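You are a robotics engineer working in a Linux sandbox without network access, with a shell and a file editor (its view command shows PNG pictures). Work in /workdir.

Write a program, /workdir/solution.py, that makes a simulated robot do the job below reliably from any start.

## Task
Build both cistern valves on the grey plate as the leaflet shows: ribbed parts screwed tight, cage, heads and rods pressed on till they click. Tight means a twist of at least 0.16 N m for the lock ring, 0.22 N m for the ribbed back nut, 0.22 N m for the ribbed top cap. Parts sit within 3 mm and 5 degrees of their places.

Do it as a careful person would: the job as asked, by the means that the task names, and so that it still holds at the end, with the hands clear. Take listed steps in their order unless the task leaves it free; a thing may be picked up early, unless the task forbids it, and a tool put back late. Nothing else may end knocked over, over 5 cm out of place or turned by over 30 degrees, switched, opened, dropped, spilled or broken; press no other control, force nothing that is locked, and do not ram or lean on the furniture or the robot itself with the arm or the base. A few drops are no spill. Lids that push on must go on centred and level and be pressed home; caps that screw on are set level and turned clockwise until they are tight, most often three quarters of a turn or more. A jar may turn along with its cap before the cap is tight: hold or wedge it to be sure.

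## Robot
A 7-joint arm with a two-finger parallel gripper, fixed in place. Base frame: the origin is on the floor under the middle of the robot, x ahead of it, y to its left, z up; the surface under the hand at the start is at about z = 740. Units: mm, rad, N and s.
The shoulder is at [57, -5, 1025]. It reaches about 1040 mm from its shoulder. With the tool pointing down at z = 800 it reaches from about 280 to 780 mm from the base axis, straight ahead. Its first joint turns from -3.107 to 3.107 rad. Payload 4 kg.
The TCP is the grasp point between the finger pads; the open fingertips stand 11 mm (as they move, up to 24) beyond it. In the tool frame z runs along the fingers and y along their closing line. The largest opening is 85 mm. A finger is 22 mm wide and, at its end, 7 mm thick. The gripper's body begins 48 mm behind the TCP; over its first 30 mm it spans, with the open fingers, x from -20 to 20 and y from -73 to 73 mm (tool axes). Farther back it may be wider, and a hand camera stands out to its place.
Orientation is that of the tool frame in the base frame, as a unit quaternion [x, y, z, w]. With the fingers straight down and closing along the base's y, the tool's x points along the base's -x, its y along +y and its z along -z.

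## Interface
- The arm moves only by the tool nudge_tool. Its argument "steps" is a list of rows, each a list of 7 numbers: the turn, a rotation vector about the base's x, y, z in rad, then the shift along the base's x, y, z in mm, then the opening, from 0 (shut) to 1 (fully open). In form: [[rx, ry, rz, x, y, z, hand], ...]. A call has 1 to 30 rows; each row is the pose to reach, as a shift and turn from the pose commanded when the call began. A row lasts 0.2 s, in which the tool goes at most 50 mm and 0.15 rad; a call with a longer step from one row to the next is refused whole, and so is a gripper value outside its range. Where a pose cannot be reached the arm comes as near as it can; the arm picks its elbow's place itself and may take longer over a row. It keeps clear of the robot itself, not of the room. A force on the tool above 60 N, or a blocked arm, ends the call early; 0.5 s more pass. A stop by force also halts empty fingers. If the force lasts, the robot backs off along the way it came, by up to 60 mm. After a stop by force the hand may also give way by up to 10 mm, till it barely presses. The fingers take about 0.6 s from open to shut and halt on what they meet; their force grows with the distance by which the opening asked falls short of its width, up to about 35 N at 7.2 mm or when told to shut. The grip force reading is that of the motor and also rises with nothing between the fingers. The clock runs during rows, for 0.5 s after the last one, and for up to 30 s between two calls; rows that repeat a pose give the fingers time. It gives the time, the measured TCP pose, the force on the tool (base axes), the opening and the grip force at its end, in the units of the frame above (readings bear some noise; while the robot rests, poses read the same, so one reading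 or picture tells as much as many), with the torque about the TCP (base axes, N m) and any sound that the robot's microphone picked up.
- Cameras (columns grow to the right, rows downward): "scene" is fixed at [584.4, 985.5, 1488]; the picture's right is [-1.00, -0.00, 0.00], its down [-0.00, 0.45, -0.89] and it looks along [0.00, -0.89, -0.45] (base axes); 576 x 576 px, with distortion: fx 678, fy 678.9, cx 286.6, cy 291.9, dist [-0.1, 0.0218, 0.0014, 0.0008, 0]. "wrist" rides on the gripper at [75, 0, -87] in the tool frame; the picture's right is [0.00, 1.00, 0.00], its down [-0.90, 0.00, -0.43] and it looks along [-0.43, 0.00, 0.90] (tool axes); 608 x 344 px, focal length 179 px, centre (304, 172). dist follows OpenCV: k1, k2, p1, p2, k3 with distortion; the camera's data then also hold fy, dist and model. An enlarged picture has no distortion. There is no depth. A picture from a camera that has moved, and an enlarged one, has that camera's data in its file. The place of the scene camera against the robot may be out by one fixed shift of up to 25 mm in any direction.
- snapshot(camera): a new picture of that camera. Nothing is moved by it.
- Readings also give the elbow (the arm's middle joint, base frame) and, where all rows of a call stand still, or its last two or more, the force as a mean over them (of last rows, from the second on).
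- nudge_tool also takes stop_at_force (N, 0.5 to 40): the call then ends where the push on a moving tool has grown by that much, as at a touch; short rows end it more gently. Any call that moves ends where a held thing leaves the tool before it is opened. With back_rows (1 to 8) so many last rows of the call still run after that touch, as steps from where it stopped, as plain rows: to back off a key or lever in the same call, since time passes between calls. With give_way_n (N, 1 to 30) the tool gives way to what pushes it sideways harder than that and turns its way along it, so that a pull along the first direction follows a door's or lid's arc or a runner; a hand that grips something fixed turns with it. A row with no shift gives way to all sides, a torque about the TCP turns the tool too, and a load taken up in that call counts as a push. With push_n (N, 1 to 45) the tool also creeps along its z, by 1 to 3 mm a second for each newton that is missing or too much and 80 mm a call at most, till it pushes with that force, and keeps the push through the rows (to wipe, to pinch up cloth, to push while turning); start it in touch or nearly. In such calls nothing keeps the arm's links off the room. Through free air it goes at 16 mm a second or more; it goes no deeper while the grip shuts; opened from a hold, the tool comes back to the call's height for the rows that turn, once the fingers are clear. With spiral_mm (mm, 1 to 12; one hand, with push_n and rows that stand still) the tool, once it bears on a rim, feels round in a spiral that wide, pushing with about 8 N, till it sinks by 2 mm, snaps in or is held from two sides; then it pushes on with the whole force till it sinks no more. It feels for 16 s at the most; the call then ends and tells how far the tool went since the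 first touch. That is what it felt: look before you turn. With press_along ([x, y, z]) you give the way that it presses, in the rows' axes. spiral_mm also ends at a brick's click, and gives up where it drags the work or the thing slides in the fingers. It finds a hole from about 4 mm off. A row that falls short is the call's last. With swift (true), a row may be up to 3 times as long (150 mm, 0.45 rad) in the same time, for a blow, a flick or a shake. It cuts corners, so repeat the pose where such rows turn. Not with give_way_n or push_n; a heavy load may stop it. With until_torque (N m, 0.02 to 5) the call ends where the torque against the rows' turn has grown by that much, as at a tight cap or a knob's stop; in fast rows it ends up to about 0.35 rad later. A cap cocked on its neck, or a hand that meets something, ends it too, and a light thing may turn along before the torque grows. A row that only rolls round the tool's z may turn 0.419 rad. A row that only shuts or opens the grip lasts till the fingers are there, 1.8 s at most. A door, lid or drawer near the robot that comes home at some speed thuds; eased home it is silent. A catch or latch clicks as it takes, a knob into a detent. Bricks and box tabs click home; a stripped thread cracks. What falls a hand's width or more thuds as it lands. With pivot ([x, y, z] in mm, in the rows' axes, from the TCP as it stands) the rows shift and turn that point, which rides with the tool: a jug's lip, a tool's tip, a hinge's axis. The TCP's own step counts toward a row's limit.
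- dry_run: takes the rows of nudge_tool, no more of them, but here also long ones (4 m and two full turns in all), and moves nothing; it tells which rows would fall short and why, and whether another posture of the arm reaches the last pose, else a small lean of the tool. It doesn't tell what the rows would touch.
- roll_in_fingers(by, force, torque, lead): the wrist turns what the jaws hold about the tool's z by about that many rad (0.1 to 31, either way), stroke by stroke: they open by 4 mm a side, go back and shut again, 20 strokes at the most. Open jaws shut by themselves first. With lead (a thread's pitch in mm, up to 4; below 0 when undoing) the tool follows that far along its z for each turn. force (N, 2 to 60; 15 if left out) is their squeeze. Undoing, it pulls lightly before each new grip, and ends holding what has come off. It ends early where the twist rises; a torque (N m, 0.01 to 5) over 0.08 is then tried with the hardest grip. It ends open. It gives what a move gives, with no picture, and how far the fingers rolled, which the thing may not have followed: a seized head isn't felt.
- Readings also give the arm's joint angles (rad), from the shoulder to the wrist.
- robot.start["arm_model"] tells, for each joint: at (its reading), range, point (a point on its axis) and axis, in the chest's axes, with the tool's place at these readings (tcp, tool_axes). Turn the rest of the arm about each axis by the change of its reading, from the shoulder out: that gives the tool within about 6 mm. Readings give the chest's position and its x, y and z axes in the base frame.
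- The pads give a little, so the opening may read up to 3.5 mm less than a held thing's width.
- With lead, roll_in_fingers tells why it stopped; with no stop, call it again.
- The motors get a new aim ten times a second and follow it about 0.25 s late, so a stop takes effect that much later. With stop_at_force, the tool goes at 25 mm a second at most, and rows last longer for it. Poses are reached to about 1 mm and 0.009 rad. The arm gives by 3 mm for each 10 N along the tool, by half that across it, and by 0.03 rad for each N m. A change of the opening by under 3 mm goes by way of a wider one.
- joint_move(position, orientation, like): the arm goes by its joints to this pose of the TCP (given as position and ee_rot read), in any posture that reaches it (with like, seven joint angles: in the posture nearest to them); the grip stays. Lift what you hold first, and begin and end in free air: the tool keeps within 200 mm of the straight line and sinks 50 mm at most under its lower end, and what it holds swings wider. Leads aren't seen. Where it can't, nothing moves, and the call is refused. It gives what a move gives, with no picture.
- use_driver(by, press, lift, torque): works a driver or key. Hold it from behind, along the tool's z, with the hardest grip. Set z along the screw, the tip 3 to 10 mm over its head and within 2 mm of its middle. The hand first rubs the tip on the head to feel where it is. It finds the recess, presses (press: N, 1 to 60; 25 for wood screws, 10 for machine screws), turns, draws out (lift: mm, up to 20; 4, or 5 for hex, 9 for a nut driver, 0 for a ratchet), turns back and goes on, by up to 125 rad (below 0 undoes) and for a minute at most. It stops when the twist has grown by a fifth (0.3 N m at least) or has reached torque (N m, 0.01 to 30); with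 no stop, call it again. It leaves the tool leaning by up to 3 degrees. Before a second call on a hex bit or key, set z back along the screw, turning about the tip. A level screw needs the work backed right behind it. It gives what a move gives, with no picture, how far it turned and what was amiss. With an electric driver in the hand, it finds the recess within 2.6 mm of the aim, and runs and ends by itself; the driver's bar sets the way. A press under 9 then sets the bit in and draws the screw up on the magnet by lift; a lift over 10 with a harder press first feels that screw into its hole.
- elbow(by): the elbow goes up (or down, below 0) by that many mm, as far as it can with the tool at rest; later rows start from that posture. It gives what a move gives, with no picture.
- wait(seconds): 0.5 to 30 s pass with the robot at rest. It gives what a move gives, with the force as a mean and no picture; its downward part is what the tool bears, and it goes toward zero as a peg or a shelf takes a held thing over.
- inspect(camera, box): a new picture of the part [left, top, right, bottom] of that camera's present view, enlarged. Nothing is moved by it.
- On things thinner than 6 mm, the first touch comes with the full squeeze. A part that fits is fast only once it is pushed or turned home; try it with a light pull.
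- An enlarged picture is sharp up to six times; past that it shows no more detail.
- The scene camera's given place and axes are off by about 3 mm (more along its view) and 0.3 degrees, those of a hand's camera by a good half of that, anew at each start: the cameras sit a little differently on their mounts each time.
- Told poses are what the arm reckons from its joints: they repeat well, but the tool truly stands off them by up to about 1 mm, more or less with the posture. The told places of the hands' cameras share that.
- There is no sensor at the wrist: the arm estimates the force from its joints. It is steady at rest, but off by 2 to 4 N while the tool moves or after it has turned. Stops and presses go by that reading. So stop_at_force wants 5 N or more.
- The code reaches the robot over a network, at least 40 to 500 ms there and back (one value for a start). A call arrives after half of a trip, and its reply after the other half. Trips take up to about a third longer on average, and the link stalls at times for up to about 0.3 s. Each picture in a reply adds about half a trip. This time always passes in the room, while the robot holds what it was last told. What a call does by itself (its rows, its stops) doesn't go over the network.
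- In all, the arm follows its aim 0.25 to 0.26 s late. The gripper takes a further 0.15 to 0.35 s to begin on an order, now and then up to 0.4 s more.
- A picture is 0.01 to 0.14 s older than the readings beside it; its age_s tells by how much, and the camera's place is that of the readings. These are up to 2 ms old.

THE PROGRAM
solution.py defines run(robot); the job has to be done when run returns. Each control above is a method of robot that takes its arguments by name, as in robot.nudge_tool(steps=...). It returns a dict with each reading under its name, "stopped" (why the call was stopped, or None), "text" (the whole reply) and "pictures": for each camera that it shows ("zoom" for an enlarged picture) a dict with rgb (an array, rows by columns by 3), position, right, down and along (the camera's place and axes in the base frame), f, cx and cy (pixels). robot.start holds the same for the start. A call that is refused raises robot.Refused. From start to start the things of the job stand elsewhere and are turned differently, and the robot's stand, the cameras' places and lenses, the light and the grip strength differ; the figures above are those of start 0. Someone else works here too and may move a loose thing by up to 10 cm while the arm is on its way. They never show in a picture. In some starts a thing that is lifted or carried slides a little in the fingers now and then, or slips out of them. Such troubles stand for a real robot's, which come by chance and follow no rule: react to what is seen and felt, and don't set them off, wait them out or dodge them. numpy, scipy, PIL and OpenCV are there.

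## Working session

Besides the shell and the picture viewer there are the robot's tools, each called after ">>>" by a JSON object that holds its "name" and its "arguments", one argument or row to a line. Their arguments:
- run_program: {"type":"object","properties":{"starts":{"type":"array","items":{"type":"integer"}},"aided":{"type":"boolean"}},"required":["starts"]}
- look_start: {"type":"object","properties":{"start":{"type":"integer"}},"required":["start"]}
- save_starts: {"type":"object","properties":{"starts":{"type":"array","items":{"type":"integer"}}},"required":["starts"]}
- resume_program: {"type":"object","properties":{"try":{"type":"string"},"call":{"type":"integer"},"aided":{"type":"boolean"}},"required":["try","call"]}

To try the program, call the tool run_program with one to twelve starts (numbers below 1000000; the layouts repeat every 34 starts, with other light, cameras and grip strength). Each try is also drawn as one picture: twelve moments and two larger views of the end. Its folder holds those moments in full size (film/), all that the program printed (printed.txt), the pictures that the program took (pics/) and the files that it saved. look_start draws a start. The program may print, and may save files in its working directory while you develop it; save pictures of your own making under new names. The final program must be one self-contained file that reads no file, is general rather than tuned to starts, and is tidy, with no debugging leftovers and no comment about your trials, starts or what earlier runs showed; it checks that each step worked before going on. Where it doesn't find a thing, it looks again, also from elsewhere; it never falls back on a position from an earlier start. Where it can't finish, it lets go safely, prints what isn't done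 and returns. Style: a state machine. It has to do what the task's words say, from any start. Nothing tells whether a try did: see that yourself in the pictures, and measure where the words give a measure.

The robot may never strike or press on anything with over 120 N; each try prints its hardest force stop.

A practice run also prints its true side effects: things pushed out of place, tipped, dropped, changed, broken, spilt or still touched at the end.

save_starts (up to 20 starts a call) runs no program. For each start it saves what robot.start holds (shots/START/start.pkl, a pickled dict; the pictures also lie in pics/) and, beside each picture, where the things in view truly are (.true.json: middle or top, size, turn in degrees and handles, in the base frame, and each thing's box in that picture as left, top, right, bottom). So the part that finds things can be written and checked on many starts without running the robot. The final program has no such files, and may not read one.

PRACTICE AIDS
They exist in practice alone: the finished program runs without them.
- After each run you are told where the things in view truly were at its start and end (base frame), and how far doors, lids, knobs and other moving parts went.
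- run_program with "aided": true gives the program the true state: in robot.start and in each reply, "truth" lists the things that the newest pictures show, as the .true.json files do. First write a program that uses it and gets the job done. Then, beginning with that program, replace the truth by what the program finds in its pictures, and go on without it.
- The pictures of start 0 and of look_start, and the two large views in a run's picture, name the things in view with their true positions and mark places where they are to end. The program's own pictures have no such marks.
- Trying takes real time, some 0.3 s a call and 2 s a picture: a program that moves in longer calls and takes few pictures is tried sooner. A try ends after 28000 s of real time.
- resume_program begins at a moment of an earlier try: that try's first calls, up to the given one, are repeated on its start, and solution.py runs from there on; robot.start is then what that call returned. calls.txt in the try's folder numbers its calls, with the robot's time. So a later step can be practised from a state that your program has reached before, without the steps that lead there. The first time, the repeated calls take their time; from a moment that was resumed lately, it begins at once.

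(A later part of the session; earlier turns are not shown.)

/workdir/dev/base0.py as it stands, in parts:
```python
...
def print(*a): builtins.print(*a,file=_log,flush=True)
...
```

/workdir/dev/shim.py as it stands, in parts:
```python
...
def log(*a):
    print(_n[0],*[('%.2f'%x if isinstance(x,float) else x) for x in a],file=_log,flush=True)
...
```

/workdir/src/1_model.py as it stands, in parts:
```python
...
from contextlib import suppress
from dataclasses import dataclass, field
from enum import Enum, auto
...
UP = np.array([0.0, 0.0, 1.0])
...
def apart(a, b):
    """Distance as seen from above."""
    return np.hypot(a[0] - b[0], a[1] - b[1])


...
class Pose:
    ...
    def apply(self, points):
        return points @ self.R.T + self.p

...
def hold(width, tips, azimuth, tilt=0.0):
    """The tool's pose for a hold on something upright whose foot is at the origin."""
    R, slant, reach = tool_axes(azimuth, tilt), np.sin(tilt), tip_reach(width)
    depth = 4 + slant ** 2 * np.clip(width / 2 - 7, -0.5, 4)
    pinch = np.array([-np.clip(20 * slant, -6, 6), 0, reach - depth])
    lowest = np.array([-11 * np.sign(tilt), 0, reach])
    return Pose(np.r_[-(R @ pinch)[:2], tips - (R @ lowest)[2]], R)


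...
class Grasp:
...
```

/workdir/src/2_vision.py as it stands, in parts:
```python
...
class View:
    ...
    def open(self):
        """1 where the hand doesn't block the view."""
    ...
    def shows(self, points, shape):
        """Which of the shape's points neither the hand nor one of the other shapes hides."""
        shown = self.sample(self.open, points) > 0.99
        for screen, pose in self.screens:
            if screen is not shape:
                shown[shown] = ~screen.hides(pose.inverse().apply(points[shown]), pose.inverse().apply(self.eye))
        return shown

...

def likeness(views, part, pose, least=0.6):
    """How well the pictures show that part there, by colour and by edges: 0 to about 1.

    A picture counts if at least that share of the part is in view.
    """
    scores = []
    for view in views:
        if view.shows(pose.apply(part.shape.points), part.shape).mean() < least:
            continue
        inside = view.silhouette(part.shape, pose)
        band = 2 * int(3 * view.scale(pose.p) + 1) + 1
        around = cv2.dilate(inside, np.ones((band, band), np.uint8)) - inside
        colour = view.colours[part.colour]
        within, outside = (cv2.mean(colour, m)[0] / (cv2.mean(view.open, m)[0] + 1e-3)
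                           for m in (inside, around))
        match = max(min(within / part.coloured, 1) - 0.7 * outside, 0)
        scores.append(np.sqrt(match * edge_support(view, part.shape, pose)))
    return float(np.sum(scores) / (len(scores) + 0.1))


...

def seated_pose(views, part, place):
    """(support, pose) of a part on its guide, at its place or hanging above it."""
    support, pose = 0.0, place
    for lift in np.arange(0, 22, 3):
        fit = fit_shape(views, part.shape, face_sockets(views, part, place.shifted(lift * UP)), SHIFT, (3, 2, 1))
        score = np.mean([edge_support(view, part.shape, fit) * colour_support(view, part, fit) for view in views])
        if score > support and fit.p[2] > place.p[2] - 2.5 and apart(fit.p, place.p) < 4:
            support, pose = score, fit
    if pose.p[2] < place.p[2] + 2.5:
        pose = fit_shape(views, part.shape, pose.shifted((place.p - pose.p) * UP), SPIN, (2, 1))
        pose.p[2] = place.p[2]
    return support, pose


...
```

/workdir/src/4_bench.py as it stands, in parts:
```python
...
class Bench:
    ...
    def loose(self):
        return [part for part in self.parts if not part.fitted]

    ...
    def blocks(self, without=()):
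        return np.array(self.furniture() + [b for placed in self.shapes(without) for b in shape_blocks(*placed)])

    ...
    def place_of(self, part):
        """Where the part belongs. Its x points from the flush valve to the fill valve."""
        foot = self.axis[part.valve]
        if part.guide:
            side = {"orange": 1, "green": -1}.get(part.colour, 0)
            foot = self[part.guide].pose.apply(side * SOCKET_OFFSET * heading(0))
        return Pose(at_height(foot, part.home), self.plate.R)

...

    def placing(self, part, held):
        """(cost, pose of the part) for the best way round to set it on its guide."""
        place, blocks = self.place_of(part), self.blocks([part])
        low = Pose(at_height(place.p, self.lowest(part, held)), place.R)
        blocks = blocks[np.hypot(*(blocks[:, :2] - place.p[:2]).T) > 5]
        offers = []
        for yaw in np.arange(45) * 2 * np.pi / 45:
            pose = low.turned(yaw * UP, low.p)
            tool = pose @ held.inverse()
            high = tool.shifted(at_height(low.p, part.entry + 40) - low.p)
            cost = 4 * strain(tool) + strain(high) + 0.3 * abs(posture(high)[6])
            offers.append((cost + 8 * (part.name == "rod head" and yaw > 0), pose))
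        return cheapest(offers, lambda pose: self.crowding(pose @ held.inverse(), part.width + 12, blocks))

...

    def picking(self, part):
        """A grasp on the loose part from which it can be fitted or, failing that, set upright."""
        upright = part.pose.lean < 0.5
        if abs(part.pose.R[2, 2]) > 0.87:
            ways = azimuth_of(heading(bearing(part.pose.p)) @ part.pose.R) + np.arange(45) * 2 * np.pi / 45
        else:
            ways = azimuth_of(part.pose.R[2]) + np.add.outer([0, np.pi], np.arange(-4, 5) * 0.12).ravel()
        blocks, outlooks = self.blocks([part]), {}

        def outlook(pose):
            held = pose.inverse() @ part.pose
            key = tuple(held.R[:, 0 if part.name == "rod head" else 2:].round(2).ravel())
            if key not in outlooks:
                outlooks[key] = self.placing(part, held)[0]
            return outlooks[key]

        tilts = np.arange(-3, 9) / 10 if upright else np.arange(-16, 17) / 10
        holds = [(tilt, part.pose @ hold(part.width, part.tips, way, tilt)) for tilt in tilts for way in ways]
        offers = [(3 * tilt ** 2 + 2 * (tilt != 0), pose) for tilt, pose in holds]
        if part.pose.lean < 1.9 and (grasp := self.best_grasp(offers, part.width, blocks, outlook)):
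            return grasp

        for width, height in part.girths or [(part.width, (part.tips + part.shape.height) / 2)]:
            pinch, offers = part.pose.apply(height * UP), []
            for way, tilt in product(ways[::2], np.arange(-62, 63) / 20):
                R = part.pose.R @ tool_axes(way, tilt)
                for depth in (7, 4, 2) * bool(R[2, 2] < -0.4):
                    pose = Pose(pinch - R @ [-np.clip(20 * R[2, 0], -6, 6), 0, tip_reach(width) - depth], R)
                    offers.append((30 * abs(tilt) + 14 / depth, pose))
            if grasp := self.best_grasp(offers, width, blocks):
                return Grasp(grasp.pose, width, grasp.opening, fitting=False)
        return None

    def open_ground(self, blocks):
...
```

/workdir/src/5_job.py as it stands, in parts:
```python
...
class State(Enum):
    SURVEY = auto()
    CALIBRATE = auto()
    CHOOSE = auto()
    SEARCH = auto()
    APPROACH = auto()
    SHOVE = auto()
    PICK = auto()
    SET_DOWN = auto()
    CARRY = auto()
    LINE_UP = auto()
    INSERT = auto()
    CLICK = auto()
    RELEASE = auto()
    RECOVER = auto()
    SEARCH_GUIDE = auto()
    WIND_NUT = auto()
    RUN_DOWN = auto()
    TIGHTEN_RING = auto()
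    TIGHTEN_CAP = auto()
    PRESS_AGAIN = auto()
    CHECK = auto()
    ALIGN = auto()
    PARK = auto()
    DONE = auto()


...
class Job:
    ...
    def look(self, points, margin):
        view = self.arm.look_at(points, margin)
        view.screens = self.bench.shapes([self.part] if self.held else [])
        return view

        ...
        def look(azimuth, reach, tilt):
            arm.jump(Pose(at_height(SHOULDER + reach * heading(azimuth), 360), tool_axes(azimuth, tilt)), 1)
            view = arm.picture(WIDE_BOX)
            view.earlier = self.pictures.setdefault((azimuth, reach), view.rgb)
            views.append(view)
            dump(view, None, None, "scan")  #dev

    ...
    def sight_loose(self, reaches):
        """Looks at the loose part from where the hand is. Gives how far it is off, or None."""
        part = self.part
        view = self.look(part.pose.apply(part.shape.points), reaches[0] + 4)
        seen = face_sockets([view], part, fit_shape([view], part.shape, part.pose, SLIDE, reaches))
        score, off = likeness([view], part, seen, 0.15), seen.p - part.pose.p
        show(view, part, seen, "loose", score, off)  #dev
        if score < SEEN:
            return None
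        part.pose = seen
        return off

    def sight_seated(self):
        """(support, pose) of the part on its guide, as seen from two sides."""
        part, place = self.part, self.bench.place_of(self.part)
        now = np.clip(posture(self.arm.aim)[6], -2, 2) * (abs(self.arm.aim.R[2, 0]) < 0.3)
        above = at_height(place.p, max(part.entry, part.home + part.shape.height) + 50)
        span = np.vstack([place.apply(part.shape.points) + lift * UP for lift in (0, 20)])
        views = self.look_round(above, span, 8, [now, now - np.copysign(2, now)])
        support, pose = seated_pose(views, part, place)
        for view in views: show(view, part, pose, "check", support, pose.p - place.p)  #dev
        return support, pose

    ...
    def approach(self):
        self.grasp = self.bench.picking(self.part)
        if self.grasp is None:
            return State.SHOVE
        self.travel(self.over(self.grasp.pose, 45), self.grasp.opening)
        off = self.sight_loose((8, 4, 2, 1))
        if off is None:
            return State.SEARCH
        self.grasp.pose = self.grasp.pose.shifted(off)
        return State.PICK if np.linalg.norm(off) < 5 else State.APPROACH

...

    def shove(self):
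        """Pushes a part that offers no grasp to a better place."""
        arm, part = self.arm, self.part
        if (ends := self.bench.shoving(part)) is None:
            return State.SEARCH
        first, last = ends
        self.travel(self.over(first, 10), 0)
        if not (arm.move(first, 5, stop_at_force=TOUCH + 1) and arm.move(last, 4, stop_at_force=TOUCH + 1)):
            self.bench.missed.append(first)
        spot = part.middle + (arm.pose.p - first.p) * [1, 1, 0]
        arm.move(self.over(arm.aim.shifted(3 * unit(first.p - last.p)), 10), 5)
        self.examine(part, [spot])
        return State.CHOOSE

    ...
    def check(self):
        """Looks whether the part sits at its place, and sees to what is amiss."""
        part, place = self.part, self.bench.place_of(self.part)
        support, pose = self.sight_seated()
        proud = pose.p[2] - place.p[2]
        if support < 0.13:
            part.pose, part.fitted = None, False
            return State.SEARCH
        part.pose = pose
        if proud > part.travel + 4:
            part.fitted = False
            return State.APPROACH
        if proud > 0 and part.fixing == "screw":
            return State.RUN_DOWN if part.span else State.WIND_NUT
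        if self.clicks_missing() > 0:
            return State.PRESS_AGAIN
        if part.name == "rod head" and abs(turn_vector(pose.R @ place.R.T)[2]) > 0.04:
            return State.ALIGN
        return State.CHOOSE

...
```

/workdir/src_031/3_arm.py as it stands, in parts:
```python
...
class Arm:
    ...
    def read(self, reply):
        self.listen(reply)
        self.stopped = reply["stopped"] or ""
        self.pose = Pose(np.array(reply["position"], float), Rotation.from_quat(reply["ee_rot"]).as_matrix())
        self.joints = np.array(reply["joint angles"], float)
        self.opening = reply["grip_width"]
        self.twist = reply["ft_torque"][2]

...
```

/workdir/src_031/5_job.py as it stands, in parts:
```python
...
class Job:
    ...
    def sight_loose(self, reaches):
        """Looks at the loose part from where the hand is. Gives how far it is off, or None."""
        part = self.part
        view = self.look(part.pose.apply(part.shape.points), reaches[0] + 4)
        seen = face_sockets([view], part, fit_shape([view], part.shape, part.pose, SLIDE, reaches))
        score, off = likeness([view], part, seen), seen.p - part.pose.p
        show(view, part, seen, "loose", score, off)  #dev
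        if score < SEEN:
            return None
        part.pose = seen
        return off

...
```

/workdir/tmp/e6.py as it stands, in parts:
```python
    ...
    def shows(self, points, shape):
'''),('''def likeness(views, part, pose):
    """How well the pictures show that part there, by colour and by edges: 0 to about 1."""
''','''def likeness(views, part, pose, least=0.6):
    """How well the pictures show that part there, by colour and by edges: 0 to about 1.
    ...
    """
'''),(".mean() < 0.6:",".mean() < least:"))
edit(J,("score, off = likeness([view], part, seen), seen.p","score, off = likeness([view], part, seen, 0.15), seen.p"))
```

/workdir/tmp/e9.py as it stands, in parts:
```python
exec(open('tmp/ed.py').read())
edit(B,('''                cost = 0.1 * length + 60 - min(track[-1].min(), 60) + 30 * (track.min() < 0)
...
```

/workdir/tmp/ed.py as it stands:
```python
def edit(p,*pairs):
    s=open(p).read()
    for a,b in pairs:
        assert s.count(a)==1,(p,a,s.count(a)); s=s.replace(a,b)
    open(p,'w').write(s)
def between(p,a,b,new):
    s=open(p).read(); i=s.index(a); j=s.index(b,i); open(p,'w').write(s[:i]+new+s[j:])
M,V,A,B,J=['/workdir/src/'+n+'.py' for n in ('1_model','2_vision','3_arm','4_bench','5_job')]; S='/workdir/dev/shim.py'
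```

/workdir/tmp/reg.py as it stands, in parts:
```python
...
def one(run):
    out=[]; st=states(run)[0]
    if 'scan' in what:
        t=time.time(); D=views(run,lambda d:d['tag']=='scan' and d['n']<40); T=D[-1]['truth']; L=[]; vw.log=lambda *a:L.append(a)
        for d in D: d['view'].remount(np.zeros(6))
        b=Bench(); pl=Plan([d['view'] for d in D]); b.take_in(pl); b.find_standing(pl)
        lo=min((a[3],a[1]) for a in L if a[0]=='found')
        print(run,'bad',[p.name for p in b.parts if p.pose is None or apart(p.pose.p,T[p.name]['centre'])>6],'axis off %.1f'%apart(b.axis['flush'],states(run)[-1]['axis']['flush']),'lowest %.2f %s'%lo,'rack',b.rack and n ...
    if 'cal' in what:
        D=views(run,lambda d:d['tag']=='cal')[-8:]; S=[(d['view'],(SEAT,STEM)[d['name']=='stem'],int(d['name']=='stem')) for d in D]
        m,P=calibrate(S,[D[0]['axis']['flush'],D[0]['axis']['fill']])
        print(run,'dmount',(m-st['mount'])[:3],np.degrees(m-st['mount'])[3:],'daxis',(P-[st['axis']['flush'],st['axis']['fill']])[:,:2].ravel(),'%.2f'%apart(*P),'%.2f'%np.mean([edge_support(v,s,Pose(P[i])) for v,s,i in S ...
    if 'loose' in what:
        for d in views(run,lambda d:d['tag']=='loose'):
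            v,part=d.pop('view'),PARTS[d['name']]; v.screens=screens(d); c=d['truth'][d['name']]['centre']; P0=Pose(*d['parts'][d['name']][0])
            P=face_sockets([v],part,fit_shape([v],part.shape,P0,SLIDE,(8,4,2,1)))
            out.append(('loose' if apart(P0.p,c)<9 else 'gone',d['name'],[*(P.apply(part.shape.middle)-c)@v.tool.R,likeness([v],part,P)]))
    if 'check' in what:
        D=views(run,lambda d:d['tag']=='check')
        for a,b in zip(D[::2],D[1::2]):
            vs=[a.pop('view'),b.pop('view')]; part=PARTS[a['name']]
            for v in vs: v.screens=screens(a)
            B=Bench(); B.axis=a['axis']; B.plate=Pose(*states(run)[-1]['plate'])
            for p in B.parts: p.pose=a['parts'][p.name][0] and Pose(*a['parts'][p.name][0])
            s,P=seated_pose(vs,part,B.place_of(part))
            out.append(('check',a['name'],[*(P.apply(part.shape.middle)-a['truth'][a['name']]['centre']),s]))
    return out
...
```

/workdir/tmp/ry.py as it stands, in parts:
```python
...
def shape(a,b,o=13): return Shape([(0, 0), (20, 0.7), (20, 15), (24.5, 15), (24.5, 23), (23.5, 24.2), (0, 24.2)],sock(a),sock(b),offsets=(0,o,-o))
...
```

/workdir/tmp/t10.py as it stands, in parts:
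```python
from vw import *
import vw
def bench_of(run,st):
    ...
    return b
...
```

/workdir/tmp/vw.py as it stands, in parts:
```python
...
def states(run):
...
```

```bash
cd /workdir && cat > tmp/e10.py <<'EOF'
exec(open('tmp/ed.py').read())
edit(V,('''def likeness(views, part, pose, least=0.6):
    """How well the pictures show that part there, by colour and by edges: 0 to about 1.

    A picture counts if at least that share of the part is in view.
    """
''','''def likeness(views, part, pose):
    """How well the pictures show that part there, by colour and by edges: 0 to about 1."""
'''),(".mean() < least:",".mean() < 0.6:"),
('''def seated_pose(views, part, place):
    """(support, pose) of a part on its guide, at its place or hanging above it."""
''','''def seated_pose(views, part, place, highest):
    """(support, pose) of a part on its guide, at its place or hanging up to so far above it."""
'''),("for lift in np.arange(0, 22, 3):","for lift in np.arange(0, highest, 3):"))
edit(M,("depth = 4 + slant ** 2 * np.clip(width / 2 - 7, -0.5, 4)","depth = 4 + slant ** 2 * (width / 4 - 3.2)"))
edit(J,('''        view = self.look(part.pose.apply(part.shape.points), reaches[0] + 4)
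''','''        points = part.pose.apply(part.shape.points)
        view = self.look(points, reaches[0] + 4)
        if view.shows(points, part.shape).mean() < 0.65:
            log("hidden")
            return np.zeros(3)      # hidden from here: the grip will tell
'''),("likeness([view], part, seen, 0.15), seen.p","likeness([view], part, seen), seen.p"),
('''        span = np.vstack([place.apply(part.shape.points) + lift * UP for lift in (0, 20)])
''','''        highest = 22 + (max(part.pose.p[2] - place.p[2] - part.travel, 0) if part.pose else part.entry - part.home)
        span = np.vstack([place.apply(part.shape.points) + lift * UP for lift in (0, highest)])
'''),("seated_pose(views, part, place)","seated_pose(views, part, place, highest)"),
('''            part.pose, part.fitted = None, False
            return State.SEARCH
''','''            part.pose, part.fitted = None, False
            return State.SEARCH_GUIDE
'''),
('''        if self.grasp is None:
            return State.SHOVE
''','''        if self.grasp is None:
            return State.MAKE_ROOM
'''),("    SHOVE = auto()\n","    MAKE_ROOM = auto()\n    SHOVE = auto()\n"),
('''    def shove(self):
''','''    def make_room(self):
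        """Turns to a neighbour that is in the way, so as to set it aside."""
        if neighbour := self.bench.in_the_way(self.part):
            self.part = neighbour
            return State.APPROACH
        return State.SHOVE

    def shove(self):
'''))
edit(B,('''    def picking(self, part):
        """A grasp on the loose part from which it can be fitted or, failing that, set upright."""
''','''    def picking(self, part, ignored=()):
        """A grasp on the loose part from which it can be fitted now or, failing that, set down upright."""
'''),("blocks, outlooks = self.blocks([part]), {}","blocks, outlooks, due = self.blocks([part, *ignored]), {}, part is self.loose[0]"),
("outlooks[key] = self.placing(part, held)[0]","outlooks[key] = self.placing(part, held, ignored)[0] if due else 0.0"),
('''            return grasp

        for width, height in part.girths''','''            return replace(grasp, fitting=due)

        for width, height in part.girths'''),
("return Grasp(grasp.pose, width, grasp.opening, fitting=False)\n        return None\n",'''return replace(grasp, fitting=False)
        return None

    def in_the_way(self, part):
        """A loose neighbour that can be taken away and would then leave room for a grasp on the part."""
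        others = [other for other in self.loose if other.pose and other is not part]
        others.sort(key=lambda other: apart(other.middle, part.middle))
        return next((other for other in others[:3] if self.picking(part, [other]) and self.picking(other)), None)
'''),
("for depth in (7, 4, 2) * bool(R[2, 2] < -0.4):","for depth in (11, 7, 4, 2) * bool(R[2, 2] < -0.4):"),
("offers.append((30 * abs(tilt) + 14 / depth, pose))","offers.append((30 * abs(tilt) + (14 + width * np.sin(tilt) ** 2) / depth, pose))"),
("def placing(self, part, held):","def placing(self, part, held, ignored=()):"),
("place, blocks = self.place_of(part), self.blocks([part])","place, blocks = self.place_of(part), self.blocks([part, *ignored])"))
edit(M,("import dataclass, field","import dataclass, field, replace"))
EOF
python3 tmp/e10.py; sed -i 's/seated_pose(vs,part,B.place_of(part))/seated_pose(vs,part,B.place_of(part),22)/' tmp/reg.py; grep -n "SEARCH_GUIDE" src/5_job.py; cd tmp; cat > t12.py <<'EOF'
from t10 import *
for run,n in (('033_start49',338),('033_start42',416),('033_start53',569),('033_start38',509),('033_start41',411)):
    st=[s for s in states(run) if s['n']==n and s['state']=='APPROACH'][0]; b=bench_of(run,st); p=b[st['part']]; t=time.time()
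    o=b.in_the_way(p); print(run,p.name,b.picking(p),o and o.name,'%.1fs'%(time.time()-t))
EOF
python3 t12.py; timeout 500 python3 sim.py 3 | grep -v ' \([0-9]*\)/\1 steps 1'
```

```text
27:    SEARCH_GUIDE = auto()
249:            return State.SEARCH_GUIDE
421:        return State.SEARCH_GUIDE if over_guide else State.SEARCH
575:            return State.SEARCH_GUIDE
033_start49 blue float None valve cage 2.4s
033_start42 inlet filter None ribbed top cap 0.7s
033_start53 inlet filter None inlet head 0.7s
033_start38 inlet filter None None 1.9s
033_start41 inlet filter None None 2.0s
('flush seal', 180) 10/10 steps 2.1 t 3 
('ribbed back nut', 180) 10/10 steps 2.1 t 5 
('inlet filter', 90) 9/10 steps 2.3 t 15 14 r744 gap12 shove shove shove shove shove shove
('inlet head', 180) 10/10 steps 2.0 t 2 
('lock ring', 180) 10/10 steps 2.0 t 2 
('diaphragm plug', 121) 10/10 steps 2.0 t 1 
('ribbed top cap', 180) 10/10 steps 2.0 t 2 
('rod head', 145) 9/9 steps 2.2 t 4 
```

```bash
cd /workdir && wc -l src/* && cat build.sh && ls dev tmp runs | head -150
```

```text
  389 src/1_model.py
  446 src/2_vision.py
  178 src/3_arm.py
  278 src/4_bench.py
  628 src/5_job.py
 1919 total
#!/bin/bash
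# build.sh            -> final solution.py (log()/#dev lines stripped)
# build.sh dev [extra.py|-] [run call]  -> with shim; optionally with the state saved at that call of that run
cd /workdir
if [ -z "$1" ]; then cat src/[1-9]_*.py | grep -v '#dev$' | grep -v '^ *log(' > solution.py
else cat src/[1-9]_*.py dev/shim.py > solution.py
  if [ -n "$2" ] && [ "$2" != - ]; then cat $2 >> solution.py; fi
  if [ -n "$3" ]; then python3 - $3 $4 >> solution.py <<'PY'
import sys,pickle,gzip,base64,glob
d=glob.glob(f'/workdir/runs/{sys.argv[1]}')[0]; f=open(d+'/states.pkl','rb')
while True:
    st=pickle.load(f)
    if st['n']==int(sys.argv[2]): break
print('STATE=%r'%base64.b64encode(gzip.compress(pickle.dumps((st,pickle.load(gzip.open(d+'/plan.gz')))))).decode())
PY
  fi
fi
python3 -m py_compile solution.py
dev:
base0.py
e1.py
e10.py
e11.py
e12.py
e13.py
e14.py
e15.py
e16.py
e17.py
e18.py
e19.py
e2.py
e20.py
e3.py
e4.py
e5.py
e6.py
e7.py
e8.py
e9.py
shapes0.py
shim.py
vis0.py

runs:
001_start0
003_start0
004_start0
005_start0
006_start1
006_start10
006_start13
006_start17
006_start19
006_start4
006_start6
006_start8
007_start6
008_start6
010_start108
010_start40
010_start6
010_start74
011_start40
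012_start40
013_start40
014_start40
015_start74
016_start74
017_start40
018_start74
019_start74
020_start74
021_start74
022_start74
023_start40
024_start40
025_start40
026_start74
027_start4
027_start6
028_start1
028_start10
028_start4
028_start6
029_start0
029_start1
029_start10
029_start11
029_start13
029_start18
029_start2
029_start3
029_start5
029_start7
029_start8
029_start9
030_start3
031_start0
031_start10
031_start12
031_start14
031_start15
031_start16
031_start17
031_start5
032_start35
032_start38
032_start41
032_start42
032_start45
032_start47
032_start49
032_start53
033_start35
033_start38
033_start41
033_start42
033_start45
033_start49
033_start53

tmp:
B
E
L
R
S
a.png
b.png
cal.py
ck.py
col.py
dbg.py
dq.py
e1.py
e10.py
e2.py
e3.py
e4.py
e5.py
e6.py
e7.py
e8.py
e9.py
ed.py
held.py
hf.pkl
hf.py
hf2.py
hf3.py
m.jpg
m.png
mont.py
nut.py
o1.txt
o2.txt
pl.py
pt.py
q.py
rect.py
reg.py
rk.py
ry.py
ry2.py
sh.py
sh1.txt
sh2.py
```

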